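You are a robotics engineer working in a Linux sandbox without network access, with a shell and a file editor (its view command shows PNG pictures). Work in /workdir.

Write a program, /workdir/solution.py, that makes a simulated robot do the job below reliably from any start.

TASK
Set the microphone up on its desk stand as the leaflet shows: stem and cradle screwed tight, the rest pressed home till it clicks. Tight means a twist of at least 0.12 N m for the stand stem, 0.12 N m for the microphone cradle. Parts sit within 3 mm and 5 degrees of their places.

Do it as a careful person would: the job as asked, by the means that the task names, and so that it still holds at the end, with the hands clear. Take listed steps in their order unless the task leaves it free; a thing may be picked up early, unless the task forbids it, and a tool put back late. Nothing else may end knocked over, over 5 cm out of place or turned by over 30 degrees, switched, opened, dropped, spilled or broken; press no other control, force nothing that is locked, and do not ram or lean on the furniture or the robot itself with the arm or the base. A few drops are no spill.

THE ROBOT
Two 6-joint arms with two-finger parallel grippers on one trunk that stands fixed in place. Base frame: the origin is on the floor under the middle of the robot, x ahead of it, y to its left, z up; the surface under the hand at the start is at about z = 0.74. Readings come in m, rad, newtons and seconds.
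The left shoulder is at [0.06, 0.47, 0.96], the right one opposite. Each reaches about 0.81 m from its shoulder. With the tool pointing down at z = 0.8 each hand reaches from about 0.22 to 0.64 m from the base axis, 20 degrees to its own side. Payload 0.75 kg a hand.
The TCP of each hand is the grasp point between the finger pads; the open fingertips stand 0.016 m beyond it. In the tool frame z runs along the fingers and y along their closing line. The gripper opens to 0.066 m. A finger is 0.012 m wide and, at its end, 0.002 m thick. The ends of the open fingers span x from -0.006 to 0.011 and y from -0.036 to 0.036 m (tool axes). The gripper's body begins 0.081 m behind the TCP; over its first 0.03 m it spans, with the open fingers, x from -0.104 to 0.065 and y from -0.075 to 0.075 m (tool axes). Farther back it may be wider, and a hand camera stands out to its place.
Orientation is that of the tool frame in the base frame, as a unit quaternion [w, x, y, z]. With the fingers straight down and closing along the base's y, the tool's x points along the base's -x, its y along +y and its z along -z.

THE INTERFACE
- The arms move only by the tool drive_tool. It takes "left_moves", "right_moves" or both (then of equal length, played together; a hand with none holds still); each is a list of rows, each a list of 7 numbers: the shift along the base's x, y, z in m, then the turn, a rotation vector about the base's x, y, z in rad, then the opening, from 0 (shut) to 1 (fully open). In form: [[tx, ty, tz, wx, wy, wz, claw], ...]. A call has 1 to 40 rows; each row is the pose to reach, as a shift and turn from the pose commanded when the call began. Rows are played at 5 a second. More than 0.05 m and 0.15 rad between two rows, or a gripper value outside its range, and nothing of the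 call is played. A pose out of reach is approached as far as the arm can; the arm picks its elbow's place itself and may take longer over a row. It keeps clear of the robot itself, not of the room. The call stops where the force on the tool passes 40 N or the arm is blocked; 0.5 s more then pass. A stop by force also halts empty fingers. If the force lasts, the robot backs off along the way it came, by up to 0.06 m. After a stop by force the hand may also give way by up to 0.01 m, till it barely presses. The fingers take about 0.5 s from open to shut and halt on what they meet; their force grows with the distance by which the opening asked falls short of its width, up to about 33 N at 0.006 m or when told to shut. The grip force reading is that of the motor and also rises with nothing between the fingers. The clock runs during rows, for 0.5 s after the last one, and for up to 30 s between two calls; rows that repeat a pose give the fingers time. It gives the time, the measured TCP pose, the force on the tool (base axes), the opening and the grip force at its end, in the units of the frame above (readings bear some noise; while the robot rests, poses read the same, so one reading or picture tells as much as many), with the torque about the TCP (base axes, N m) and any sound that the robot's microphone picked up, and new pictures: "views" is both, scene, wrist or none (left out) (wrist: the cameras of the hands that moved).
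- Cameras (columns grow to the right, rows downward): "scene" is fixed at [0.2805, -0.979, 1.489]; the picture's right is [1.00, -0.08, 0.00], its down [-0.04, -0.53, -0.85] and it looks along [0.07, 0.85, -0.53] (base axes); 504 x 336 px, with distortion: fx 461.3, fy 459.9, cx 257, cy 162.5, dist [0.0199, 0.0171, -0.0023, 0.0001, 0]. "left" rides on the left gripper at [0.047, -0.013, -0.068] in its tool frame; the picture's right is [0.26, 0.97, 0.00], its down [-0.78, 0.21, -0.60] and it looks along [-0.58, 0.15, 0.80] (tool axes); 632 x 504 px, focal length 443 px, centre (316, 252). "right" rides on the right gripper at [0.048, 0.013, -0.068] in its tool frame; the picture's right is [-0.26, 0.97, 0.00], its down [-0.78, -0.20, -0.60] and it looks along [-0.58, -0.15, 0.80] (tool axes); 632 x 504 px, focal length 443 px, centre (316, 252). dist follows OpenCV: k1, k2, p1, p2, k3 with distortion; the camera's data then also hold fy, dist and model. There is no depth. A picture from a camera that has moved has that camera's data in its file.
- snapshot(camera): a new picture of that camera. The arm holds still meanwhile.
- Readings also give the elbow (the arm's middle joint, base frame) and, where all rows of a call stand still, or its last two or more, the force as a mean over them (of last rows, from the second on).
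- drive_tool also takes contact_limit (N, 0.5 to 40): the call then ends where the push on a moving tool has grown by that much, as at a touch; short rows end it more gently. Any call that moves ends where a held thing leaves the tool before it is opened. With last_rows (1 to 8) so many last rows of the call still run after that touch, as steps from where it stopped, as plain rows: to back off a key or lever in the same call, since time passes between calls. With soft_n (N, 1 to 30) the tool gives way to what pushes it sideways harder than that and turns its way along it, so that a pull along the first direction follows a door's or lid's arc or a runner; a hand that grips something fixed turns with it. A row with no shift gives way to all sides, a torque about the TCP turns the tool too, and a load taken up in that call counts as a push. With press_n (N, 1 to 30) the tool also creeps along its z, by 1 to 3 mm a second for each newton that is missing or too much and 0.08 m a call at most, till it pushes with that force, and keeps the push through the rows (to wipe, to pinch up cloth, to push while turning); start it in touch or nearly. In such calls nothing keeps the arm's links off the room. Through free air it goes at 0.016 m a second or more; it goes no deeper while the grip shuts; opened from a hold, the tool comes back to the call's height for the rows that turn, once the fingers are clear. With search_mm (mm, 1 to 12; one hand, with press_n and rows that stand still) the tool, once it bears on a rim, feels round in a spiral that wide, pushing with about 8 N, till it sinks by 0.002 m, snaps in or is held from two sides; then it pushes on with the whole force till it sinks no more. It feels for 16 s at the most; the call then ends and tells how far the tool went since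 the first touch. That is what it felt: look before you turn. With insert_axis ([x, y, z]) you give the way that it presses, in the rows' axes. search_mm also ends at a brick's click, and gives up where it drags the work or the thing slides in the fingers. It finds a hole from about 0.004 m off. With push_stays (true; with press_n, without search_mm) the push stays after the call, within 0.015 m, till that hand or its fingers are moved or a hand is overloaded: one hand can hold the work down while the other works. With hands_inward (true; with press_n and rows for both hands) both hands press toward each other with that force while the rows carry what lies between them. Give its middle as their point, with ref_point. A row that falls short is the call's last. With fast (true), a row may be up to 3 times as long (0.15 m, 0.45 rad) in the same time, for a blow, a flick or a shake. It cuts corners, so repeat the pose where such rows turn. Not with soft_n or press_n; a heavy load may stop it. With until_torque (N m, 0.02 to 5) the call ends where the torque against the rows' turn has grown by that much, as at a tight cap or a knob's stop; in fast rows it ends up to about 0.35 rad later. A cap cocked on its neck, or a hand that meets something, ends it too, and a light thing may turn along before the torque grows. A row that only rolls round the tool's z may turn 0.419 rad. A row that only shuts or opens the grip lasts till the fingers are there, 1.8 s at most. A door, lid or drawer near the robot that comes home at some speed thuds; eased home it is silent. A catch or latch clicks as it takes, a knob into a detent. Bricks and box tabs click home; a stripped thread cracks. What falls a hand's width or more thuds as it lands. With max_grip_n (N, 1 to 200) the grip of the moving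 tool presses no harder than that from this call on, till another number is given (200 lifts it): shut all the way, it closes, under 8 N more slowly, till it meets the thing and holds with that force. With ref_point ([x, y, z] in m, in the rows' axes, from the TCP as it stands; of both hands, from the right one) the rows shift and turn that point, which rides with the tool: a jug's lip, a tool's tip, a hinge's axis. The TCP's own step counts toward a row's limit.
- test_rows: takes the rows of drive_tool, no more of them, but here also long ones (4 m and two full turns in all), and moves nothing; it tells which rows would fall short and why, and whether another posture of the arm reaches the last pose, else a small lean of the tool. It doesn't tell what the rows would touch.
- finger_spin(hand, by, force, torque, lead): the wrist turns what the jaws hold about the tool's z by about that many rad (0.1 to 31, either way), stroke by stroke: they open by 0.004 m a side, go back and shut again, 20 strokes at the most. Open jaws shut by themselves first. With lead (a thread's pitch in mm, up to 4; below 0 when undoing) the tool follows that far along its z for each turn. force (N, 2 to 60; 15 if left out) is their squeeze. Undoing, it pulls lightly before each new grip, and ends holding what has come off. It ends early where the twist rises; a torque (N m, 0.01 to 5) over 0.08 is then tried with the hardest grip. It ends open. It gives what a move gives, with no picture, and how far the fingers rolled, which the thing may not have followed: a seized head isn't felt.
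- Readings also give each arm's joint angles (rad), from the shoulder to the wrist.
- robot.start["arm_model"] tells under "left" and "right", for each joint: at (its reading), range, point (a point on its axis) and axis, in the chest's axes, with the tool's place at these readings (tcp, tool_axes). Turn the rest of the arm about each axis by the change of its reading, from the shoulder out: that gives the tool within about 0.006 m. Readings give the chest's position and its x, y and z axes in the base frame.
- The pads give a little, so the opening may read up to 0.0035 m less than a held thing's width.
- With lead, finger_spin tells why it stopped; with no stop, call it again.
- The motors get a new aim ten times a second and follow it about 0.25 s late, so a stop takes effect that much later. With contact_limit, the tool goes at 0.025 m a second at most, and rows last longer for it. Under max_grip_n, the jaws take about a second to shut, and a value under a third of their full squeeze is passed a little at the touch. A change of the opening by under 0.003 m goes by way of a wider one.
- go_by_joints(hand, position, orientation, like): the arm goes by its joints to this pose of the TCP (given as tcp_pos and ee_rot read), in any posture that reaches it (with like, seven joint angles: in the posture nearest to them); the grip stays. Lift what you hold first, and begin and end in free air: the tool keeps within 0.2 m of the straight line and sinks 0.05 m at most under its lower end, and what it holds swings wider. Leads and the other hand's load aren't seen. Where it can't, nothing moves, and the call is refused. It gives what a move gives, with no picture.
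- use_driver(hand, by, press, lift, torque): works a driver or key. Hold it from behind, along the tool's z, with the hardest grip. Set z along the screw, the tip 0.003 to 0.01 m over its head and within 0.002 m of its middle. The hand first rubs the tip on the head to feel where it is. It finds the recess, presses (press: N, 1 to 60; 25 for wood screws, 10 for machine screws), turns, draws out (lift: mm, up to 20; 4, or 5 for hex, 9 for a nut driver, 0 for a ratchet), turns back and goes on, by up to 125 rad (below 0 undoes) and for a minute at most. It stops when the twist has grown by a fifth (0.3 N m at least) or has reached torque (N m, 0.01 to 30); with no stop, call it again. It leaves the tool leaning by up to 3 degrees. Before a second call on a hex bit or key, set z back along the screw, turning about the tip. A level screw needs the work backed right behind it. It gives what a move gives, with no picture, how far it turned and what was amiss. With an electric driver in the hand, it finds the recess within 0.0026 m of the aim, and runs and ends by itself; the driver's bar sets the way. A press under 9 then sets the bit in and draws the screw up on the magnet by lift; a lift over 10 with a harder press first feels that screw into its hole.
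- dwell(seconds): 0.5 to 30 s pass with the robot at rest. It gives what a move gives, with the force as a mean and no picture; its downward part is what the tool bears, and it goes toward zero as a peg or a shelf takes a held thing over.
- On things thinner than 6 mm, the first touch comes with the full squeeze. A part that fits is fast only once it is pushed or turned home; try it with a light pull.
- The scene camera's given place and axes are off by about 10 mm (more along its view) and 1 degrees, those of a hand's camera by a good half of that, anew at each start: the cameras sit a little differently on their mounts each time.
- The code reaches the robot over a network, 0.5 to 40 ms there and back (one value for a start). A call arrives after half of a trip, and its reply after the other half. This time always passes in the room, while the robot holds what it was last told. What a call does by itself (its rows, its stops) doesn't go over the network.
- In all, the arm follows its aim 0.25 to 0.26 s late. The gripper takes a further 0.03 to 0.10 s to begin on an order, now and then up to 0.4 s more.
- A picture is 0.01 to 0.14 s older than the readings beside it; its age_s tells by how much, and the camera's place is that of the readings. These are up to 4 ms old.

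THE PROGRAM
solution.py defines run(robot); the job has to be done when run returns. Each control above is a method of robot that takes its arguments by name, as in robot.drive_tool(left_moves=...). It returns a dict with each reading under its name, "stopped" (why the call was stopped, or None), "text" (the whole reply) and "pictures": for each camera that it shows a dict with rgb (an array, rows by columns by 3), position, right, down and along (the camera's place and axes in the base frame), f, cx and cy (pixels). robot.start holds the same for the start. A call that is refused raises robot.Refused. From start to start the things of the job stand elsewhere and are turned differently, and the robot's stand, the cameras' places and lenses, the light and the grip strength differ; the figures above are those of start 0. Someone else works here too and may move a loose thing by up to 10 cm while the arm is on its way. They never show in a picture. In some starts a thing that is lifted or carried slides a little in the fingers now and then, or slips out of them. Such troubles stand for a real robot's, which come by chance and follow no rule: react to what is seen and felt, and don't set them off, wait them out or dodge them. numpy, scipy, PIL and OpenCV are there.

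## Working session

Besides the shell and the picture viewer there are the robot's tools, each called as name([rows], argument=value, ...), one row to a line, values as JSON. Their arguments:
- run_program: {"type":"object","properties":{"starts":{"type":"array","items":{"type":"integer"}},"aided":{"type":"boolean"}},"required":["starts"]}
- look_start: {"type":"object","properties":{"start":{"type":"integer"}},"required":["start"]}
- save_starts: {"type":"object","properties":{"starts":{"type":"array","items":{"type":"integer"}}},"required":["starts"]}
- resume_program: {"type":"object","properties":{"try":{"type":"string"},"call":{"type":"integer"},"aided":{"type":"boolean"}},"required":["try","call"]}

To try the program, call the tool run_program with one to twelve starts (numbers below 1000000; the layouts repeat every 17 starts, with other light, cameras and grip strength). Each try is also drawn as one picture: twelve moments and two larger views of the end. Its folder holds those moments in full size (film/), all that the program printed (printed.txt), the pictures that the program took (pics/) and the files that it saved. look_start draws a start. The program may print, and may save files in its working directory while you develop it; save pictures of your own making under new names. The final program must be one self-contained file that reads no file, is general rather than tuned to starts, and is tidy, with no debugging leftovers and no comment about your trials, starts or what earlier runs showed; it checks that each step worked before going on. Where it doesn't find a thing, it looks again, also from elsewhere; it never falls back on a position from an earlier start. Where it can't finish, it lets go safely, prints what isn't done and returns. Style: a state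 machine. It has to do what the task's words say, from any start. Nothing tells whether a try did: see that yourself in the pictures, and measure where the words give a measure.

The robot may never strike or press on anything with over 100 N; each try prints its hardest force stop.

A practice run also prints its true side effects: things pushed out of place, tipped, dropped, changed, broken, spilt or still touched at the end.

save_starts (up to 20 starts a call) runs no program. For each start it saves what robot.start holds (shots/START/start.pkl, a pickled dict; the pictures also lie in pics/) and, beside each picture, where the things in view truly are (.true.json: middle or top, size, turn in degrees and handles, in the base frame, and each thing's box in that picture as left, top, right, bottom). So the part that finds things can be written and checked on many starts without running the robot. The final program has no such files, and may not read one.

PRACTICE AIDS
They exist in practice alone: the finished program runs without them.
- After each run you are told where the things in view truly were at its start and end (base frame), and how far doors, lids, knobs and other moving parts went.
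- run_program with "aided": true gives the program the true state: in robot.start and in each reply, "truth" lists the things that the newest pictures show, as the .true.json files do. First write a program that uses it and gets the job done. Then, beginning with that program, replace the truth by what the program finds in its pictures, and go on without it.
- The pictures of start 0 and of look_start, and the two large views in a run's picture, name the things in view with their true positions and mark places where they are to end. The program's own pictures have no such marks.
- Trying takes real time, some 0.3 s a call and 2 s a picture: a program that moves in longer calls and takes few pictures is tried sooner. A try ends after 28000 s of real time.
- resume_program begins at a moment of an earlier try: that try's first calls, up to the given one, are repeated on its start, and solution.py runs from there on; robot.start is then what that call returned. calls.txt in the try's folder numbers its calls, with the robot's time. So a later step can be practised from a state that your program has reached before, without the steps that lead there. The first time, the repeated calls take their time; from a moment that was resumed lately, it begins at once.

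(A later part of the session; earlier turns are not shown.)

```bash
cd /workdir && cp -r src bak/src_h && wc -l src/* && cat src/00_head* src/10_geom* src/20_arm*
```

```text
    17 src/00_head.py
   133 src/10_geom.py
    73 src/20_arm.py
   141 src/30_shapes.py
   176 src/40_picture.py
   383 src/50_world.py
   187 src/60_room.py
   236 src/70_hand.py
   208 src/72_scout.py
   263 src/74_plan.py
   350 src/80_job.py
  2167 total
"""Sets the microphone up on its desk stand: stem, cradle, body, grille and pop shield, in that order.

The hand cameras find the parts by their outlines. The same pictures correct the arms' readings, and
every grasp and every joint is preceded by a close look. A state machine (class Job) runs the steps,
checks each one and goes back a step when a check fails.
"""
import copy
import functools
from dataclasses import dataclass

import cv2
import numpy as np
from scipy import ndimage

TABLE = 0.74
MM = 0.001
X, Y, Z = np.eye(3)
# ---------------------------------------------------------------- geometry

def rot(vector):
    return cv2.Rodrigues(np.array(vector, float))[0]


def unrot(matrix):
    return cv2.Rodrigues(np.ascontiguousarray(matrix))[0].ravel()


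def from_quaternion(q):
    w, v = q[0], np.array(q[1:], float)
    size = np.linalg.norm(v)
    return rot(v / max(size, 1e-12) * 2 * np.arctan2(size, w))


def spin(axis, angle):
    """Rotations about one coordinate axis, for any array of angles."""
    angle = np.asarray(angle, float)
    i, j = (axis + 1) % 3, (axis + 2) % 3
    R = np.zeros(angle.shape + (3, 3))
    R[..., axis, axis] = 1
    R[..., i, i] = R[..., j, j] = np.cos(angle)
    R[..., j, i] = np.sin(angle)
    R[..., i, j] = -R[..., j, i]
    return R


def pose(p=(0, 0, 0), R=np.eye(3)):
    p = np.asarray(p, float)
    T = np.zeros(np.broadcast_shapes(p.shape[:-1], R.shape[:-2]) + (4, 4))
    T[..., :3, :3], T[..., :3, 3], T[..., 3, 3] = R, p, 1
    return T


def inverse(T):
    back = np.swapaxes(T[..., :3, :3], -1, -2)
    return pose(-(back @ T[..., :3, 3:])[..., 0], back)


def shifted(T, shift):
    return pose(T[..., :3, 3] + shift, T[..., :3, :3])


def twist(x):
    return pose(x[:3], rot(x[3:]))


def untwist(T):
    return np.r_[T[:3, 3], unrot(T[:3, :3])]


def adjoint(T):
    A = np.zeros((6, 6))
    A[:3, :3] = A[3:, 3:] = T[:3, :3]
    A[:3, 3:] = np.cross(T[:3, 3], T[:3, :3].T).T
    return A


def apply(T, points):
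    return points @ np.swapaxes(T[..., :3, :3], -1, -2) + T[..., None, :3, 3]


def unit(v):
    return v / (np.linalg.norm(v, axis=-1, keepdims=True) + 1e-12)


def wrap(angle, period=2 * np.pi):
    return (angle + period / 2) % period - period / 2


def yaw_of(T):
    return np.arctan2(T[1, 0], T[0, 0])


def lean_of(T):
    return np.arccos(np.clip(T[..., 2, 2], -1, 1))


def pointing(heading, tilt, roll=0.0):
    """The tool's axes when it points down, leans by tilt toward heading and is rolled about its z."""
    return spin(2, heading) @ spin(1, -np.asarray(tilt)) @ np.diag([-1.0, 1.0, -1.0]) @ spin(2, roll)


def grid(*axes):
    return np.stack(np.meshgrid(*axes, indexing="ij"), -1).reshape(-1, len(axes))


class Solids:
    """A set of boxes and cylinders (round about their own z)."""

    def __init__(self, frames=(), halves=(), rounds=()):
        self.frames = np.array(frames, float).reshape(-1, 4, 4)
        self.halves = np.array(halves, float).reshape(-1, 3)
        self.rounds = np.array(rounds, bool)
        self.back = inverse(self.frames)

    @staticmethod
    def join(sets):
        return Solids(*map(np.concatenate, zip(*((s.frames, s.halves, s.rounds) for s in sets))))

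    def __add__(self, other):
        return Solids.join([self, other])

    def placed(self, T):
        return Solids(T @ self.frames, self.halves, self.rounds)

    def spans(self):
        """The lowest and the highest z of each solid."""
        half = (np.abs(self.frames[:, 2, :3]) * self.halves).sum(1)
        return self.frames[:, 2, 3] - half, self.frames[:, 2, 3] + half

    def distance(self, points):
        if not len(self.frames):
            return np.ones(len(points))
        p = np.abs(apply(self.back.astype(np.float32), points.astype(np.float32)))
        p[self.rounds, :, 0] = np.hypot(p[self.rounds, :, 0], p[self.rounds, :, 1])
        p[self.rounds, :, 1] = 0
        p -= self.halves[:, None].astype(np.float32)
        return (np.linalg.norm(np.maximum(p, 0), axis=2) + np.minimum(p.max(2), 0)).min(0)

    def hides(self, eye, points):
        """Whether the line of sight to each point passes through a solid."""
        start = apply(self.back, eye[None])
        ray = apply(self.back, points) - start + 1e-12
        half = self.halves[:, None] - 0.35 * MM
        ends = (-half - start) / ray, (half - start) / ray
        enter, leave = np.minimum(*ends).max(2), np.maximum(*ends).min(2)
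        a, b = (ray[..., :2] ** 2).sum(2), (ray[..., :2] * start[..., :2]).sum(2)
        root = np.sqrt(np.maximum(b * b - a * ((start[..., :2] ** 2).sum(2) - half[..., 0] ** 2), 0))
        enter = np.where(self.rounds[:, None], np.maximum(enter, (-b - root) / a), enter)
        leave = np.where(self.rounds[:, None], np.minimum(leave, (-b + root) / a), leave)
        return ((enter < leave) & (enter < 1) & (leave > 0)).any(0)
# ---------------------------------------------------------------- the arm and its gripper

SHOULDER = {"left": np.array([0.06, 0.47, 0.96]), "right": np.array([0.06, -0.47, 0.96])}
JOINT_SIGN = {"left": np.array([-1, 1, 1, -1, 1, -1]), "right": np.ones(6)}
JOINT_AXIS = (2, 1, 1, 2, 1, 2)
LINKS = np.array([[0, 0, 0], [0.05955, 0, 0.3], [0, 0, 0.2], [0, 0, 0.1], [0, 0, 0.1047], [0, 0, 0.095]])
JOINT_LOW = np.array([-2.9, -1.7, 0.36, -2.0, -1.7, -2.93])
JOINT_HIGH = np.array([2.9, 1.21, 2.9, 2.0, 2.1, 2.93])
FULL_OPENING = 0.066
PAD = np.array([2.5, 0, 6]) * MM


def chain(side, q):
    """The tool's pose and the joints' points and axes, for any array of joint angles."""
    R, p = np.eye(3), np.broadcast_to(SHOULDER[side], q.shape[:-1] + (3,))
    points, axes = [], []
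    for j, axis in enumerate(JOINT_AXIS):
        R = R @ spin(axis, q[..., j])
        points.append(p)
        axes.append(R[..., axis])
        p = p + R @ LINKS[j]
    return pose(p, R), np.stack(points, -2), np.stack(axes, -2)


def jacobian(side, q):
    T, points, axes = chain(side, q)
    return np.hstack([np.cross(axes, T[:3, 3] - points), axes]).T


def solve_joints(side, T, near=np.zeros(6)):
    """Joint angles for tool poses (nan out of reach), with the wrist flipped as it is nearer to near."""
    wrist = T[..., :3, 3] - LINKS[4:, 2].sum() * T[..., :3, 2] - SHOULDER[side]
    upper, fore = np.linalg.norm(LINKS[1]), LINKS[2:4, 2].sum()
    kink = np.arctan2(LINKS[1, 0], LINKS[1, 2])
    cosine = ((wrist ** 2).sum(-1) - upper ** 2 - fore ** 2) / (2 * upper * fore)
    bend = np.where(np.abs(cosine) <= 1, np.arccos(np.clip(cosine, -1, 1)), np.nan)
    q1 = np.arctan2(wrist[..., 1], wrist[..., 0])
    q2 = (np.arctan2(np.hypot(wrist[..., 0], wrist[..., 1]), wrist[..., 2]) - kink
          - np.arctan2(fore * np.sin(bend), upper + fore * np.cos(bend)))
    q3 = bend + kink
    M = np.swapaxes(spin(2, q1) @ spin(1, q2 + q3), -1, -2) @ T[..., :3, :3]
    q4, q5, q6 = np.arctan2(M[..., 1, 2], M[..., 0, 2]), lean_of(M), np.arctan2(M[..., 2, 1], -M[..., 2, 0])
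    one = np.stack([q1, q2, q3, q4, q5, q6], -1)
    other = np.stack([q1, q2, q3, wrap(q4 + np.pi), -q5, wrap(q6 + np.pi)], -1)
    first = np.abs(one - near)[..., 3:5].sum(-1) <= np.abs(other - near)[..., 3:5].sum(-1)
    return np.where(first[..., None], one, other)


def within_range(q):
    return ((q > JOINT_LOW) & (q < JOINT_HIGH)).all(-1)


def finger_corners(width, sign, root=-0.04):
    """One finger as a wedge in the tool's axes: four corners at its tip, four at z = root."""
    tip = np.array([[-1.1, -0.3, 15], [8.8, -0.3, 15], [8.8, 1.5, 15], [-1.1, 1.5, 15]]) * MM
    wide = np.array([[-20.7, 5.1, -40], [19.8, 5.1, -40], [19.8, 25.3, -40], [-20.7, 25.3, -40]]) * MM
    corners = np.vstack([tip, tip + (wide - tip) * (0.015 - root) / 0.055])
    return (corners + Y * width / 2) * [1, sign, 1]


def fingers_hide(width, eye, points):
    """Whether a finger lies between the eye and each point (tool axes)."""
    hidden = np.zeros(len(points), bool)
    for sign in (-1, 1):
        corners = finger_corners(width, sign, -0.062)
        a, b, c = corners[[[0, 4, 0, 1, 2, 3], [1, 5, 1, 2, 3, 0], [2, 6, 4, 5, 6, 7]]]
        normal = unit(np.cross(b - a, c - a))
        normal *= np.sign(((a - corners.mean(0)) * normal).sum(1))[:, None]
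        slope = (points - eye) @ normal.T + 1e-12
        t = (((a - eye) * normal).sum(1) + 0.6 * MM) / slope
        enter, leave = np.where(slope < 0, t, -9).max(1), np.where(slope > 0, t, 9).min(1)
        hidden |= (enter < leave) & (enter < 1) & (leave > 0)
    return hidden
```

```bash
cd /workdir && cat src/30_shapes* src/40_picture*
```

```text
# ---------------------------------------------------------------- the parts (sizes in mm, z up from the foot)

STEP, DARK_LINE, RED_LINE, MESH = range(4)
DISC_TOP = 0.0124


def along_line(a, b, spacing):
    count = max(2, int(np.linalg.norm(b - a) / spacing))
    return a + (np.arange(count)[:, None] + 0.5) / count * (b - a), np.tile(unit(b - a), (count, 1))


class Shape:
    """A part's solids, and the edges that it shows in a picture."""

    def __init__(self, spacing=2.5, silhouette=False):
        self.spacing, self.silhouette = spacing * MM, silhouette
        self.solids = Solids()
        self.edges, self.sides, self.tubes, self.cap = [], [], [], None

    @property
    def height(self):
        return self.solids.spans()[1].max()

    def middle(self, T):
        return T[..., :3, 3] + self.height / 2 * T[..., :3, 2]

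    def width(self, z):
        low, high = self.solids.spans()
        return 2 * self.solids.halves[(low <= z) & (z <= high), 1].max(initial=0)

    def stance(self, pitch):
        """The pose in which it rests at z = 0 when tipped by a pitch, with its middle over the origin."""
        T = pose(R=spin(1, pitch)) @ pose(-self.height / 2 * Z)
        return shifted(T, -self.solids.placed(T).spans()[0].min() * Z)

    def ring(self, r, z, kind=STEP):
        angle = np.linspace(0, 2 * np.pi, max(12, int(2 * np.pi * r * MM / self.spacing)), endpoint=False)
        axes = spin(2, angle)
        self.edges.append(((axes[..., 0] * r + Z * z) * MM, axes[..., 1], kind))
        return self

    def line(self, a, b):
        self.edges.append((*along_line(np.array(a) * MM, np.array(b) * MM, self.spacing), STEP))
        return self

    def cylinder(self, r, low, high, rims=(True, True), kind=STEP):
        self.solids += Solids([pose(Z * (low + high) / 2 * MM)], np.array([r, r, (high - low) / 2]) * MM, [True])
        self.sides.append((r * MM, low * MM, high * MM, kind))
        for z, shown in zip((low, high), rims):
            if shown:
                self.ring(r, z, kind)
        return self

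    def box(self, low, high):
        low, high = np.array(low), np.array(high)
        self.solids += Solids([pose((low + high) / 2 * MM)], (high - low) / 2 * MM, [False])
        for corner in grid(*zip(low, high)):
            for axis in np.flatnonzero(corner == low):
                self.line(corner, corner + np.eye(3)[axis] * (high - low))
        return self

    def block(self, half, low, high, r):
        """A square upright block whose edges are rounded."""
        middle, halves = Z * (low + high) / 2 * MM, np.array([half, half, (high - low) / 2]) * MM
        self.solids += Solids([pose(middle)], halves - 0.3 * r * MM, [False])
        for signs in grid(*[[-1, 1]] * 3):
            for axis in np.eye(3)[signs < 0]:
                ends = middle + np.array([signs, signs + 2 * axis]) * (halves - r * MM)
                self.tubes.append((*along_line(*ends, self.spacing), r * MM, np.diag(signs * (1 - axis))))
        return self

    def dome(self, r, low, high):
        """A cap of mesh."""
        self.cap = np.array([r, r, high - low]) * MM, Z * low * MM
        for angle in (0.45, 0.8, 1.2):
            half = np.array([r * np.cos(angle)] * 2 + [(high - low) * np.sin(angle) / 2]) * MM
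            self.solids += Solids([pose(Z * (low * MM + half[2]))], half, [True])
        return self

    def disc(self, r, tube, z):
        """An upright disc that faces along x, with a round rim."""
        axes = spin(0, np.linspace(0, 2 * np.pi, 60, endpoint=False))
        self.tubes.append(((axes[..., 1] * (r - tube) + Z * z) * MM, axes[..., 2], tube * MM, axes[:, None, :, 1]))
        self.solids += Solids([pose(Z * z * MM, spin(1, np.pi / 2))], np.array([r - 1, r - 1, tube / 2]) * MM, [True])
        return self

    def outline(self, eye):
        """Points on the edges that the eye can see, with their directions and kinds."""
        edges = list(self.edges)
        for r, low, high, kind in self.sides:
            for sign in (-1, 1):
                angle = np.arctan2(eye[1], eye[0]) + sign * np.arccos(min(1, r / np.hypot(*eye[:2])))
                foot = r * np.array([np.cos(angle), np.sin(angle), 0])
                edges.append((*along_line(foot + Z * low, foot + Z * high, self.spacing), kind))
        if self.cap:
            size, middle = self.cap
            far = np.linalg.norm((eye - middle) / size)
            toward = (eye - middle) / size / far
            across = unit(np.cross(Z, toward))
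            over = np.cross(toward, across)
            angle = np.linspace(0.15, np.pi - 0.15, 20)[:, None]
            rim = toward / far + np.sqrt(max(0, 1 - far ** -2)) * (across * np.cos(angle) + over * np.sin(angle))
            edges.append((rim * size + middle, unit((over * np.cos(angle) - across * np.sin(angle)) * size), MESH))
        for core, tangents, r, outward in self.tubes:
            across = unit(np.cross(tangents, core - eye))
            for side in (across, -across):
                outer = ((outward * side[:, None]).sum(2) >= 0).all(1)
                edges.append(((core + r * side)[outer], tangents[outer], STEP))
        points, tangents, kinds = zip(*edges)
        points, tangents, kinds = np.vstack(points), np.vstack(tangents), np.repeat(kinds, [len(p) for p in points])
        seen = ~self.solids.hides(eye, 2 * points - eye if self.silhouette else points)
        return points[seen], tangents[seen], kinds[seen]


def base_shape():
    shape = Shape(3.5).cylinder(55, 0, 12.4).cylinder(5, 20.1, 29.3).box((49.5, -10.7, 0), (70.9, 10.7, 35.1))
    hole = [(56.6, -5.4, 35.1), (63.6, -5.4, 35.1), (63.6, 5.4, 35.1), (56.6, 5.4, 35.1)]
    for i in range(4):
        shape.line(hole[i - 1], hole[i])
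    return shape


SHAPES = {
    "disc": Shape(3.5, silhouette=True).cylinder(55, 0, 12.4),
    "base": base_shape(),
    "stem": (Shape(2).cylinder(14.15, 0, 15.4).cylinder(8.9, 15.4, 69.3).cylinder(4.6, 69.3, 78, (False, False))
             .cylinder(4, 78, 81, (False, True)).ring(4.5, 0)),
    "cradle": (Shape().cylinder(14.2, 0, 17.8, (True, False)).cylinder(21.9, 17.8, 45.8).ring(14.85, 45.8)
               .ring(4.7, 0).ring(22.4, 27.3, RED_LINE).ring(22.4, 38.3, RED_LINE)),
    "body": (Shape().cylinder(14.9, 0, 84.7).cylinder(11.8, 84.7, 94.8, (False, True))
             .cylinder(2.7, 94.8, 106.7, (False, False)).cylinder(7.85, 106.7, 117.5, (True, False))
             .ring(5.85, 118.75).ring(15.1, 39.65, DARK_LINE).ring(15.1, 73.7, DARK_LINE)),
    "grille": (Shape(2).cylinder(18.5, 0, 12.2, (True, False)).ring(18.5, 12.2, MESH).ring(12, 0)
               .cylinder(18, 12.2, 41.9, (False, False), MESH).dome(18, 41.9, 53.4)),
    "holder": Shape().box((-23.8, -23.8, 0), (23.8, 23.8, 23.8)),
    "rod": Shape().cylinder(8.5, 25, 63, (False, False)).cylinder(3.25, 63, 167, (False, False)),
    "shield": (Shape().block(7.75, 24.5, 63.6, 1.3).cylinder(3.35, 63.6, 167.6, (False, False))
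               .disc(41.7, 3.5, 209.3)),
}
FALLEN_PITCHES = {"stem": (1.668,), "cradle": (np.pi / 2, 1.12, np.pi), "body": (np.pi / 2,),
                  "grille": (np.pi / 2, np.pi), "shield": (1.593,)}
# ---------------------------------------------------------------- one picture

def camera_pose(shot):
    u, _, v = np.linalg.svd(np.column_stack([shot["right"], shot["down"], shot["along"]]))
    return pose(shot["position"], u @ v)


def blur(image, sigma):
    return cv2.GaussianBlur(image, (0, 0), sigma)


def round_kernel(radius):
    return cv2.getStructuringElement(cv2.MORPH_ELLIPSE, (2 * radius + 1,) * 2)


def direction_bin(normals):
    return np.round(np.arctan2(normals[:, 1], normals[:, 0]) * 8 / np.pi).astype(int) % 8


class View:
    """A hand camera's picture, the readings that go with it and what was measured in it."""

    def __init__(self, side, shot, q, width):
        self.side, self.q, self.width = side, q, width
        self.rgb = np.asarray(shot["rgb"])
        self.size = np.array(self.rgb.shape[1::-1])
        self.focal, self.centre = shot["f"], np.array([shot["cx"], shot["cy"]]) - 0.5
        self.on_tool = inverse(chain(side, q)[0]) @ camera_pose(shot)
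        self.sightings, self.block, self.maps = {}, None, {}
        self.open_pixels = np.ones(self.rgb.shape[:2], bool)

    def project(self, points):
        return self.focal * points[..., :2] / np.maximum(points[..., 2:], 0.003) + self.centre

    def lookup(self, image, pixels, layer=None):
        """The image's values at the pixels, and which of them are in the picture and off the fingers."""
        whole = np.clip(pixels + 0.5, 0, self.size - 1).astype(np.int32)
        column, row = whole[..., 0], whole[..., 1]
        shown = ((whole > 0) & (whole < self.size - 1)).all(-1) & self.open_pixels[row, column]
        return image[row, column] if layer is None else image[layer, row, column], shown

    def mask_fingers(self, camera_on_tool):
        mask = np.zeros(self.rgb.shape[:2], np.uint8)
        for sign in (-1, 1):
            corners = apply(inverse(camera_on_tool), finger_corners(self.width, sign, -0.055))
            cv2.fillConvexPoly(mask, cv2.convexHull(self.project(corners).astype(np.int32)), 1)
        self.open_pixels = cv2.dilate(mask, round_kernel(5)) == 0

    def wood(self):
        """Which pixels have the colour of the table's top."""
        if "wood" not in self.maps:
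            red, green, blue = cv2.split(np.log(blur(self.rgb.astype(np.float32), 1.2) + 4))
            warmth, tint, light = red - blue, green - (red + blue) / 2, (red + green + blue) / 3
            likely = (warmth > 0.35) & (warmth < 0.95) & (np.abs(tint - 0.1) < 0.08) & (light > 4.2)
            usual = [np.median(x[likely]) if likely.any() else 9 for x in (warmth, tint, light)]
            self.maps["wood"] = ((np.abs(warmth - usual[0]) < 0.22) & (np.abs(tint - usual[1]) < 0.05)
                                 & (light > usual[2] - 0.75))
        return self.maps["wood"]

    def edge_maps(self, reach):
        """For eight directions, how much more edge lies within reach of a pixel than is usual round it."""
        if reach not in self.maps:
            image = blur(self.rgb.astype(np.float32), 1.0)
            gx, gy = cv2.Sobel(image, -1, 1, 0) / 4, cv2.Sobel(image, -1, 0, 1) / 4
            a, b = blur((gx * gx - gy * gy).mean(2), 1.0), blur((2 * gx * gy).mean(2), 1.0)
            size = np.hypot(a, b) + 1e-6
            contrast = np.maximum(np.sqrt(size) - 2, 0) / (image.mean(2) + 30)
            strength = contrast / (contrast + 0.08)
            maps = []
            for angle in np.arange(8, dtype=np.float32) * np.pi / 4:
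                edge = strength * np.maximum(0, (a * np.cos(angle) + b * np.sin(angle)) / size) ** 3
                edge = blur(cv2.dilate(edge, round_kernel(reach - 1)), reach / 2)
                maps.append((100 * (edge - 0.7 * cv2.blur(edge, (41, 41)))).astype(np.int8))
            self.maps[reach] = np.array(maps)
        return self.maps[reach]

    def smooth(self, grain=0):
        """The picture without noise, and without light specks up to a radius in pixels."""
        if ("smooth", grain) not in self.maps:
            image = cv2.morphologyEx(blur(self.rgb.astype(np.float32), 0.7), cv2.MORPH_OPEN, round_kernel(grain))
            self.maps["smooth", grain] = image
        return self.maps["smooth", grain]

    def find_edges(self, pixels, normals, kinds, reach, distance):
        """How far along its normal each expected edge lies, in pixels, and how clear it is (0 to 1)."""
        steps = np.arange(-reach - 2, reach + 3)
        across = pixels[:, None] + steps[:, None] * normals[:, None]
        sideways = normals[:, None, ::-1] * [-1.5, 1.5]

        def sample(image):
            return sum(cv2.remap(image, (across + k * sideways).astype(np.float32), None, cv2.INTER_LINEAR,
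                                 borderMode=cv2.BORDER_REPLICATE) for k in (-1, 0, 1)) / 3

        profile, mesh = sample(self.smooth()), kinds == MESH
        if mesh.any():
            profile[mesh] = sample(self.smooth(min(10, round(2 * MM * self.focal / distance))))[mesh]
        light = profile.mean(2)
        signal = np.choose(np.where(mesh, STEP, kinds)[:, None], [
            np.linalg.norm(profile[:, 3:-1] - profile[:, 1:-3], axis=2) / 1.73,
            np.minimum(light[:, 4:], light[:, :-4]) - light[:, 2:-2],
            cv2.GaussianBlur(profile[..., 0] - profile[..., 1], (7, 1), 1.5)[:, 2:-2] / 2])
        contrast = np.maximum(signal, 0) / (light[:, 2:-2] + 30)
        before, here, after = signal[:, :-2], signal[:, 1:-1], signal[:, 2:]
        clear = ((here >= before) & (here > after) & (here > 2.5)) * (contrast / (contrast + 0.08))[:, 1:-1]
        steps = steps[3:-3]
        best = np.arange(len(pixels)), (clear * np.exp(-(steps / reach) ** 2)).argmax(1)
        curve = np.minimum(before[best] - 2 * here[best] + after[best], -1e-6)
        return steps[best[1]] + np.clip((before[best] - after[best]) / (2 * curve), -0.5, 0.5), clear[best]

    def edge_pixels(self, T, points, tangents):
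        """Where a shape's edge points show when it stands at T before the camera, and their normals."""
        near = apply(T, points)
        pixels = self.project(near)
        along = self.project(apply(T, points + tangents * MM)) - pixels
        usable = (near[:, 2] > 0.025) & (np.linalg.norm(along, axis=1) * near[:, 2] / self.focal > 0.25 * MM)
        return pixels, unit(along)[:, ::-1] * [-1, 1], usable

    def finger_outline(self, camera_on_tool):
        """The fingers' outline as points and directions in the tool's axes."""
        edges = []
        for sign in (-1, 1):
            corners = finger_corners(self.width, sign, -0.034)
            pixels = self.project(apply(inverse(camera_on_tool), corners)).astype(np.float32)
            hull = cv2.convexHull(pixels, returnPoints=False).ravel()
            edges += [along_line(corners[a], corners[b], 1.2 * MM)
                      for a, b in zip(hull, np.roll(hull, 1)) if min(a, b) < 4]
        points, tangents = (np.vstack(x) for x in zip(*edges))
        return points, tangents, np.full(len(points), STEP)

    def measure(self, T, points, tangents, kinds, reach, loose):
        """Fits edge points of a shape that is expected at T before the camera.

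        Returns a Sighting, or None if too little is in the picture. loose is how far off the pose may be.
        """
        pixels, normals, usable = self.edge_pixels(T, points, tangents)
        usable &= ((pixels > 4) & (pixels < self.size - 5)).all(1)
        if usable.sum() < 12:
            return None
        points, pixels, normals = points[usable], pixels[usable], normals[usable]
        near = apply(T, points)
        offset, clear = self.find_edges(pixels, normals, kinds[usable], reach, near[:, 2].mean())
        slope = np.c_[normals, -(normals * near[:, :2]).sum(1) / near[:, 2]] * self.focal / near[:, 2:]
        slope = slope @ T[:3, :3]
        J = np.c_[slope, np.cross(points, slope)]
        change = np.zeros(6)
        for scale in np.array([0.6, 0.4, 0.3, 0.25, 0.25]) * max(reach, 4):
            weight = clear / (1 + ((offset - J @ change) / scale) ** 2) ** 2
            H, b = J.T @ (J * weight[:, None]) * 0.5, J.T @ (weight * offset) * 0.5
            change = np.linalg.solve(H + np.diag(loose ** -2.0), b)
        damping = np.linalg.inv(np.eye(6) + H * SHAPE_ERROR ** 2)
        return Sighting(T, damping @ H, damping @ b, change, weight.mean(), len(points))


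SHAPE_ERROR = np.array([0.15 * MM] * 3 + [0.003] * 3)
BY_CHANCE = 0.1


@dataclass
class Sighting:
    """What one picture says about a pose before the camera: the cost d'Hd - 2b'd of T @ twist(d)."""
    T: np.ndarray
    H: np.ndarray
    b: np.ndarray
    best: np.ndarray
    quality: float
    count: int
    misfit: float = 0.0

    @property
    def pose(self):
        return self.T @ twist(self.best)

    @property
    def support(self):
        """How many more of the edge points were found than by chance."""
        return self.count * (self.quality - BY_CHANCE)
```

```bash
cd /workdir && cat src/50_world*
```

```text
# ---------------------------------------------------------------- what is known of the arms and the things

ARM_ERROR = np.r_[4 * MM, 4 * MM, 4 * MM, 0.006, 0.006, 0.01,
                  np.radians([0.8, 0.6, 0.7, 2.5, 1.6, 2.5]),
                  5 * MM, 5 * MM, 7 * MM, 0.008, 0.008, 0.008]
ARM_INDEX = {"left": np.arange(18), "right": np.arange(18, 36)}
VIEW_ERROR = np.array([0.25 * MM] * 3 + [0.0006] * 3)
SEEN, CLEARLY_SEEN, SURELY_SEEN = 0.22, 0.34, 0.45
FRESH = np.array([7, 7, 0.2, 0.25, 0.25, 3])


def doubt(across, up=0.1 * MM, lean=0.001, yaw=0.001):
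    """How far off a pose may be, along and about its own axes."""
    return np.array([across, across, up, lean, lean, yaw])


ON_TABLE, ON_STAND, IN_HAND, FALLEN = "on the table", "on the stand", "in a hand", "fallen"
UNREST = {ON_TABLE: doubt(1.5 * MM, 0.5 * MM, 0.004, 0.03), ON_STAND: doubt(1.2 * MM, 2 * MM, 0.006),
          IN_HAND: doubt(1.2 * MM, 1.5 * MM, 0.012, 0.03), FALLEN: doubt(2 * MM, 0.5 * MM, 0.012, 0.04)}
SHIFTS = {ON_TABLE: grid(*[[-0.004, 0, 0.004]] * 2, [0]), ON_STAND: grid(*[[-0.003, 0, 0.003]] * 2, [-0.006, 0, 0.006]),
          IN_HAND: np.vstack([grid(*[[-0.003, 0, 0.003]] * 2, [-0.004, 0]), grid([0], [0], np.arange(-0.05, 0.01, 0.004))]),
          FALLEN: grid(*[np.linspace(-0.01, 0.01, 6)] * 2, [0])}
SWIVELS = pose(R=spin(2, np.linspace(-0.3, 0.3, 8)))
SLIDES = np.array([pose(PAD + (x, 0, z), spin(1, angle)) @ pose(-PAD)
                   for x, z, angle in grid([-0.005, 0, 0.005], [0, 0.005], [-0.36, -0.24, -0.12, 0.12, 0.24, 0.36])])


@dataclass(eq=False)
class Spot:
    """A pose that a thing kept for a while: in the room, or in the axes of the tool on one side."""
    guess: np.ndarray
    index: np.ndarray
    rest: str
    side: str


class World:
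    """A joint estimate of both arms' errors (stand, joint zeros, camera mount) and of the things' poses."""

    def __init__(self):
        self.views, self.mounts = [], {}
        self.forget()

    def forget(self):
        self.x, self.spread = np.zeros(36), np.tile(ARM_ERROR, 2)
        self.things, self.lost = {}, {}
        for view in self.views:
            view.sightings, view.block = {}, None

    def stand(self, side):
        return pose(SHOULDER[side]) @ twist(self.x[ARM_INDEX[side][:6]]) @ pose(-SHOULDER[side])

    def zeros(self, side):
        return self.x[ARM_INDEX[side][6:12]]

    def tool(self, side, q):
        return self.stand(side) @ chain(side, q + self.zeros(side))[0]

    def joints(self, side, T, near=np.zeros(6)):
        return solve_joints(side, inverse(self.stand(side)) @ T, near) - self.zeros(side)

    def mount(self, side):
        return self.mounts[side] @ twist(self.x[ARM_INDEX[side][12:]])

    def camera(self, view):
        return self.tool(view.side, view.q) @ view.on_tool @ twist(self.x[ARM_INDEX[view.side][12:]])

    def new_spot(self, T, rest, side, spread):
        if rest in (ON_TABLE, ON_STAND):
            T = pose([*T[:2, 3], TABLE if rest == ON_TABLE else T[2, 3]], spin(2, yaw_of(T)))
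        self.x, self.spread = np.r_[self.x, np.zeros(6)], np.r_[self.spread, UNREST[rest] * spread]
        return Spot(T, len(self.x) - 6 + np.arange(6), rest, side)

    def put(self, name, T, rest=ON_TABLE, side=None, spread=1.0):
        """Gives a thing a spot of its own. That of a fallen thing is level and at its middle."""
        spot = pose(SHAPES[name].middle(T)) if rest == FALLEN else T
        self.things[name] = self.new_spot(spot, rest, side, spread), inverse(spot) @ T

    def fix(self, name, to, offset):
        self.things[name] = self.things[to][0], offset

    def group(self, name):
        """A thing and all that is fixed together with it, each with its pose in their spot's axes."""
        return {other: offset for other, (spot, offset) in self.things.items() if spot is self.things[name][0]}

    def renew(self, name, T, spread=1.0):
        """Gives a thing's whole group a new spot."""
        old = self.things[name][0]
        spot = self.new_spot(T, old.rest, old.side, spread)
        self.things.update({other: (spot, offset) for other, offset in self.group(name).items()})
        return spot

    def lose(self, name, place):
        """Forgets a thing's group, except where it was last and how it hangs together."""
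        group = self.group(name)
        self.lost[name] = place, {other: inverse(group[name]) @ offset for other, offset in group.items()}
        for other in group:
            del self.things[other]

    def spot_pose(self, spot):
        return spot.guess @ twist(self.x[spot.index])

    def where(self, name):
        """A thing's pose in the room, or in the tool's axes while it is held."""
        spot, offset = self.things[name]
        return self.spot_pose(spot) @ offset

    def rest(self, name):
        return self.things[name][0].rest if name in self.things else None

    def held_by(self, name):
        return self.things[name][0].side

    def solids(self, without=()):
        standing = [name for name in self.things if name not in without and not self.held_by(name)]
        return Solids.join(SHAPES[name].solids.placed(self.where(name)) for name in standing)

    def add(self, view):
        self.mounts.setdefault(view.side, view.on_tool)
        view.mask_fingers(self.mount(view.side))
        self.views.append(view)
        for old in self.views[-25:-24]:
            old.maps = {}
        return view

    def linearise(self, view, tolerance):
        """A view's share of the normal equations, with the view's own small pose error taken out."""
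        side = view.side
        camera, mount, stand = self.camera(view), self.mount(side), self.stand(side)
        _, points, axes = chain(side, view.q + self.zeros(side))
        moves = np.hstack([adjoint(pose(SHOULDER[side])),
                           adjoint(stand) @ np.hstack([np.cross(points, axes), axes]).T, adjoint(camera)])
        spots = [spot for spot in view.sightings if spot]
        index = np.concatenate([ARM_INDEX[side]] + [spot.index for spot in spots])
        H = np.diag(np.r_[np.zeros(len(index)), VIEW_ERROR ** -2])
        g = np.zeros(len(H))
        for spot, seen in view.sightings.items():
            J = np.zeros((6, len(H)))
            T = self.spot_pose(spot) if spot else pose()
            if spot and not spot.side:
                J[:, :18] = -adjoint(inverse(T)) @ moves
                J[:, -6:] = J[:, 12:18]
                T = inverse(camera) @ T
            else:
                T = inverse(mount) @ T
                J[:, 12:18] = -adjoint(inverse(T))
            if spot:
                first = 18 + 6 * spots.index(spot)
                J[:, first:first + 6] = np.eye(6)
            d = untwist(inverse(seen.T) @ T)
            seen.misfit = (d - seen.best) @ seen.H @ (d - seen.best)
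            weight = 1 / (1 + seen.misfit / tolerance)
            H += weight * J.T @ seen.H @ J
            g += weight * J.T @ (seen.b - seen.H @ d)
        share = H[:-6, -6:] @ np.linalg.inv(H[-6:, -6:])
        return index, H[:-6, :-6] - share @ H[-6:, :-6], g[:-6] - share @ g[-6:], self.x[index]

    def solve(self, tolerance=60.0):
        H, g = np.diag(self.spread ** -2), -self.x / self.spread ** 2
        for view in self.views:
            if not view.block or np.abs(self.x[view.block[0]] - view.block[3]).max() > 0.001:
                view.block = self.linearise(view, tolerance)
            index, block, pull, at = view.block
            H[np.ix_(index, index)] += block
            g[index] += pull - block @ (self.x[index] - at)
        self.x = self.x + np.linalg.solve(H, g)

    def before_camera(self, view, name):
        """The pose of a thing's spot in a camera's axes."""
        spot = self.things[name][0]
        return inverse(self.mount(view.side) if spot.side else self.camera(view)) @ self.spot_pose(spot)

    def edges(self, view, name, T):
        """The edges that a thing's group shows when its spot is at T before the camera, in the spot's axes."""
        mount, group = self.mount(view.side), self.group(name)
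        solids = {other: SHAPES[other].solids.placed((T if other in group else self.before_camera(view, other)) @ offset)
                  for other, (spot, offset) in self.things.items() if spot.side in (None, view.side)}
        edges = []
        for member, offset in group.items():
            points, tangents, kinds = SHAPES[member].outline(inverse(T @ offset)[:3, 3])
            near = apply(T @ offset, points)
            others = Solids.join(solid for other, solid in solids.items() if other != member)
            seen = ~(others.hides(np.zeros(3), near) | fingers_hide(view.width, mount[:3, 3], apply(mount, near)))
            edges.append((apply(offset, points[seen]), tangents[seen] @ offset[:3, :3].T, kinds[seen]))
        return [np.concatenate(x) for x in zip(*edges)]

    def follow(self, view, name, T, reaches, loose):
        """Pulls a spot before the camera on to the edges in one picture. Returns the last Sighting or None."""
        seen = None
        for reach in reaches:
            seen = view.measure(T, *self.edges(view, name, T), reach, loose)
            if not seen:
                break
            T = seen.pose
        return seen

    def observe(self, views, reaches=(5, 4, 3)):
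        """Fits all things that stand in the room to the views and updates the estimate."""
        standing = {spot: name for name, (spot, _) in self.things.items() if not spot.side}
        for reach in reaches:
            for view in views:
                view.sightings, view.block = {}, None
                for spot, name in standing.items():
                    T = self.before_camera(view, name)
                    far = reach * np.linalg.norm(T[:3, 3]) / view.focal
                    seen = self.follow(view, name, T, [reach], doubt(far, far, 0.02, 0.05))
                    if seen and seen.quality > SEEN:
                        view.sightings[spot] = seen
            self.solve()

    def in_view(self, view, name):
        T = self.before_camera(view, name)
        pixels, _, usable = view.edge_pixels(T, *self.edges(view, name, T)[:2])
        return (usable & ((pixels > 8) & (pixels < view.size - 8)).all(1)).sum() >= 40

    def quality(self, view, name):
        """How well a thing's edges show in a view about where it is believed to be (None if out of sight)."""
        seen = self.follow(view, name, self.before_camera(view, name), (5, 3), doubt(0.5 * MM, 0.3 * MM, 0.003, 0.01))
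        return seen.quality if seen and seen.count >= 30 else None

    def shows(self, views, name):
        """The usual quality of a thing in those views that have it in sight, or None."""
        qualities = [quality for view in views if (quality := self.quality(view, name)) is not None]
        return np.median(qualities) if qualities else None

    def likely_poses(self, view, name):
        """Poses before the camera to which a thing's spot may have been shifted, turned or have slid in the fingers."""
        spot, expected = self.things[name][0], self.before_camera(view, name)
        poses = [expected @ pose(SHIFTS[spot.rest])]
        if name in ("base", "shield"):
            poses.append(expected @ SWIVELS)
        if spot.side:
            poses.append(inverse(self.mount(spot.side)) @ SLIDES @ self.spot_pose(spot))
        return np.vstack(poses)

    def refit(self, view, name):
        """Fits a thing anew to a close view, also some way off where it is expected. Returns whether it shows."""
        spot, expected = self.things[name][0], self.before_camera(view, name)
        loose = UNREST[spot.rest]

        def merit(seen):
            off = np.abs(untwist(inverse(expected) @ seen.pose) / loose).max()
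            return seen.support * np.interp(off, (1.5, 3.5), (1, 0.8))

        def ranked(starts, reaches):
            fits = (self.follow(view, name, T, reaches, loose) for T in starts)
            return sorted(filter(None, fits), key=merit, reverse=True)

        rough = ranked(self.likely_poses(view, name), (12, 7))[:4]
        fits = ranked([expected] + [seen.pose for seen in rough], (7, 5, 3))
        if not fits or fits[0].quality < SEEN:
            return False
        best = fits[0]
        found = self.spot_pose(spot) @ inverse(expected) @ best.pose
        guess = spot.guess if spot.rest == IN_HAND else self.spot_pose(spot)
        moved = (np.abs(untwist(inverse(guess) @ found)) > 2.5 * loose).any()
        spot = self.renew(name, found if moved else guess)
        self.x[spot.index] = untwist(inverse(spot.guess) @ found)
        view.sightings[spot], view.block = best, None
        self.solve()
        return True

    def fit_mount(self, views):
        """Finds where a camera sits from the fingers, which stay put in its pictures while all else moves."""
        stack = np.array([view.rgb for view in views])
        light = stack.max((0, 3))
        dark = cv2.morphologyEx(np.uint8(light < 0.55 * np.percentile(light, 75)), cv2.MORPH_OPEN, round_kernel(3))
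        plain = np.full_like(stack[0], 200)
        for contour in sorted(cv2.findContours(dark, cv2.RETR_EXTERNAL, cv2.CHAIN_APPROX_SIMPLE)[0],
                              key=cv2.contourArea)[-2:]:
            cv2.fillConvexPoly(plain, cv2.convexHull(contour), (30, 30, 30))
        still = self.add(copy.copy(views[-1]))
        for image, reaches in ((plain, (70, 50, 30, 20, 10, 6)), (stack.mean(0), (4, 3))):
            still.rgb, still.maps = image, {}
            for reach in reaches:
                mount = self.mount(still.side)
                seen = still.measure(inverse(mount), *still.finger_outline(mount), reach, ARM_ERROR[12:] * 2)
                still.sightings, still.block = {None: seen}, None
                self.solve(np.inf)
        for view in views:
            view.mask_fingers(self.mount(view.side))
        return seen.quality > 0.3

    def spot_disc(self, view):
        """Looks for the base as a dark disc on the wood, which works while the camera's pose is still rough."""
        step, corner = 0.004, np.array([0.15, -0.5, TABLE + 0.006])
        cells = corner + step * grid(np.arange(150), np.arange(250), [0])
        back = inverse(self.camera(view))
        pixels = view.project(apply(back, cells))
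        wood, shown = view.lookup(view.wood(), pixels)
        red = view.lookup(view.rgb[..., 0], pixels)[0]
        dark = ~wood & (red < 0.75 * np.median(red[wood & shown]) if (wood & shown).any() else False)
        wood, dark, shown = (np.float32(x & shown).reshape(150, 250) for x in (wood, dark, shown))
        radius = np.hypot(*np.mgrid[-20:21, -20:21]) * step
        best, found = 0.6, None
        for scale in (0.86, 0.93, 1.0, 1.07, 1.15):
            score = 1.0
            for image, inner, outer in ((dark, 0.035, 0.055), (wood, 0.061, 0.07)):
                kernel = np.float32((radius > inner * scale) & (radius < outer * scale))
                share = [cv2.filter2D(x, -1, kernel / kernel.sum(), borderType=cv2.BORDER_CONSTANT)
                         for x in (image, shown)]
                score = score * share[0] / np.maximum(share[1], 0.7)
            if score.max() > best:
                best, found = score.max(), back @ pose(cells[score.argmax()] - 0.006 * scale * Z)
                found[:3, 3] /= scale
        if found is None:
            return None
        mount = self.mount(view.side)
        for reach in (10, 8, 6, 4, 3, 3):
            edges = SHAPES["disc"].outline(inverse(found)[:3, 3])
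            shown = ~fingers_hide(view.width, mount[:3, 3], apply(mount @ found, edges[0]))
            seen = view.measure(found, *(x[shown] for x in edges), reach, doubt(0.01, 0.01, 0.03))
            if not seen:
                return None
            found = seen.pose
        return seen if seen.quality > 0.5 and seen.count > 50 else None

    def anchor(self, views):
        """A first correction of the arms from the base's disc alone. Returns the views that agree on it."""
        discs = {view: seen for view in views if (seen := self.spot_disc(view))}
        if len(discs) < 4:
            return []
        middle = np.median([(self.camera(view) @ seen.T)[:3, 3] for view, seen in discs.items()], 0)
        self.put("base", pose(middle), spread=FRESH * [5, 5, 1, 1, 1, 0.01])
        for view, seen in discs.items():
            view.sightings = {self.things["base"][0]: seen}
        for tolerance in (1e4, 3e3, 1e3, 300, 100, 30, 30):
            for view in discs:
                view.block = None
            self.solve(tolerance)
        return [view for view, seen in discs.items() if seen.misfit < 150]

    def scan(self, shape, views, poses, reach):
        """How well the views show a shape's edges at each of some poses with about the same axes."""
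        total, count = np.zeros(len(poses)), np.zeros(len(poses))
        tiles = np.round((poses[:, :2, 3] - poses[:, :2, 3].mean(0)) / 0.07) @ [1000, 1]
        for view in views:
            before = inverse(self.camera(view)) @ poses
            for tile in np.unique(tiles):
                inside = np.flatnonzero(tiles == tile)
                T = pose(before[inside, :3, 3].mean(0), before[0, :3, :3])
                if (np.abs(view.project(T[:3, 3]) - view.centre) > view.size * 0.8).any():
                    continue
                points, tangents, _ = shape.outline(inverse(T)[:3, 3])
                _, normals, usable = view.edge_pixels(T, points, tangents)
                keep = np.flatnonzero(usable)
                keep = keep[np.linspace(0, len(keep) - 1, min(len(keep), 70)).astype(int)]
                pixels = view.project(apply(np.float32(before[inside]), np.float32(points[keep])))
                edge, shown = view.lookup(view.edge_maps(reach), pixels, direction_bin(normals[keep]))
                total[inside] += (edge * shown).sum(1) / max(len(keep), 1) / 100
                count[inside] += shown.sum(1) / max(len(keep), 1)
        return total / (count + 0.15 * len(views))

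    def free_places(self, middle, span, step):
        """Points within span of the middle on which a thing may rest: on the free table or on the base."""
        cells = middle * [1, 1, 0] + grid(*(np.arange(-s, s + 1e-6, step) for s in span), [TABLE])
        solids = self.solids()
        cells[solids.distance(cells + DISC_TOP / 2 * Z) < 0, 2] += DISC_TOP
        room = solids.distance(cells + 0.01 * Z)
        return cells[room >= min(0.008, room.max())]

    def search(self, shape, views, stances, cells, reach=3, count=1):
        """The few unlike poses, of all stances at all cells, at which the views show a shape best."""
        poses = shifted(stances[:, None], cells)
        scores = np.array([self.scan(shape, views, row, reach) for row in poses])
        best = []
        for _ in range(count):
            best.append(poses.reshape(-1, 4, 4)[scores.argmax()])
            scores[np.abs((poses - best[-1])[..., :3, 2:] * [0.03, 1]).max((2, 3)) < 0.02] = -1
        return best

    def polish(self, shape, views, T, random):
        """Improves the rough pose of a resting thing by random trials in ever smaller steps."""
        middle, lean = pose(shape.height / 2 * Z), min(0.15, 0.02 / shape.height)
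        level, solids = (T @ middle)[2, 2:], self.solids()
        for size in np.geomspace(1, 0.12, 14):
            step = random.normal(size=(6, 200)) * np.linspace(0, 1.5 * size, 200)
            R = spin(0, lean * step[3]) @ spin(1, lean * step[4]) @ spin(2, 0.3 * bool(shape.tubes) * step[5])
            trials = T @ middle @ pose(0.007 * step[:3].T, R) @ inverse(middle)
            raised = np.abs((trials @ middle)[:, 2, 2:] - level) @ [0.2, 3] * (0.2 if shape.tubes else 1)
            sunk = solids.distance((trials @ middle)[:, :3, 3]) < 0
            T = trials[np.argmax(self.scan(shape, views, trials, 5 if size > 0.4 else 3) - raised - sunk)]
        return T
```

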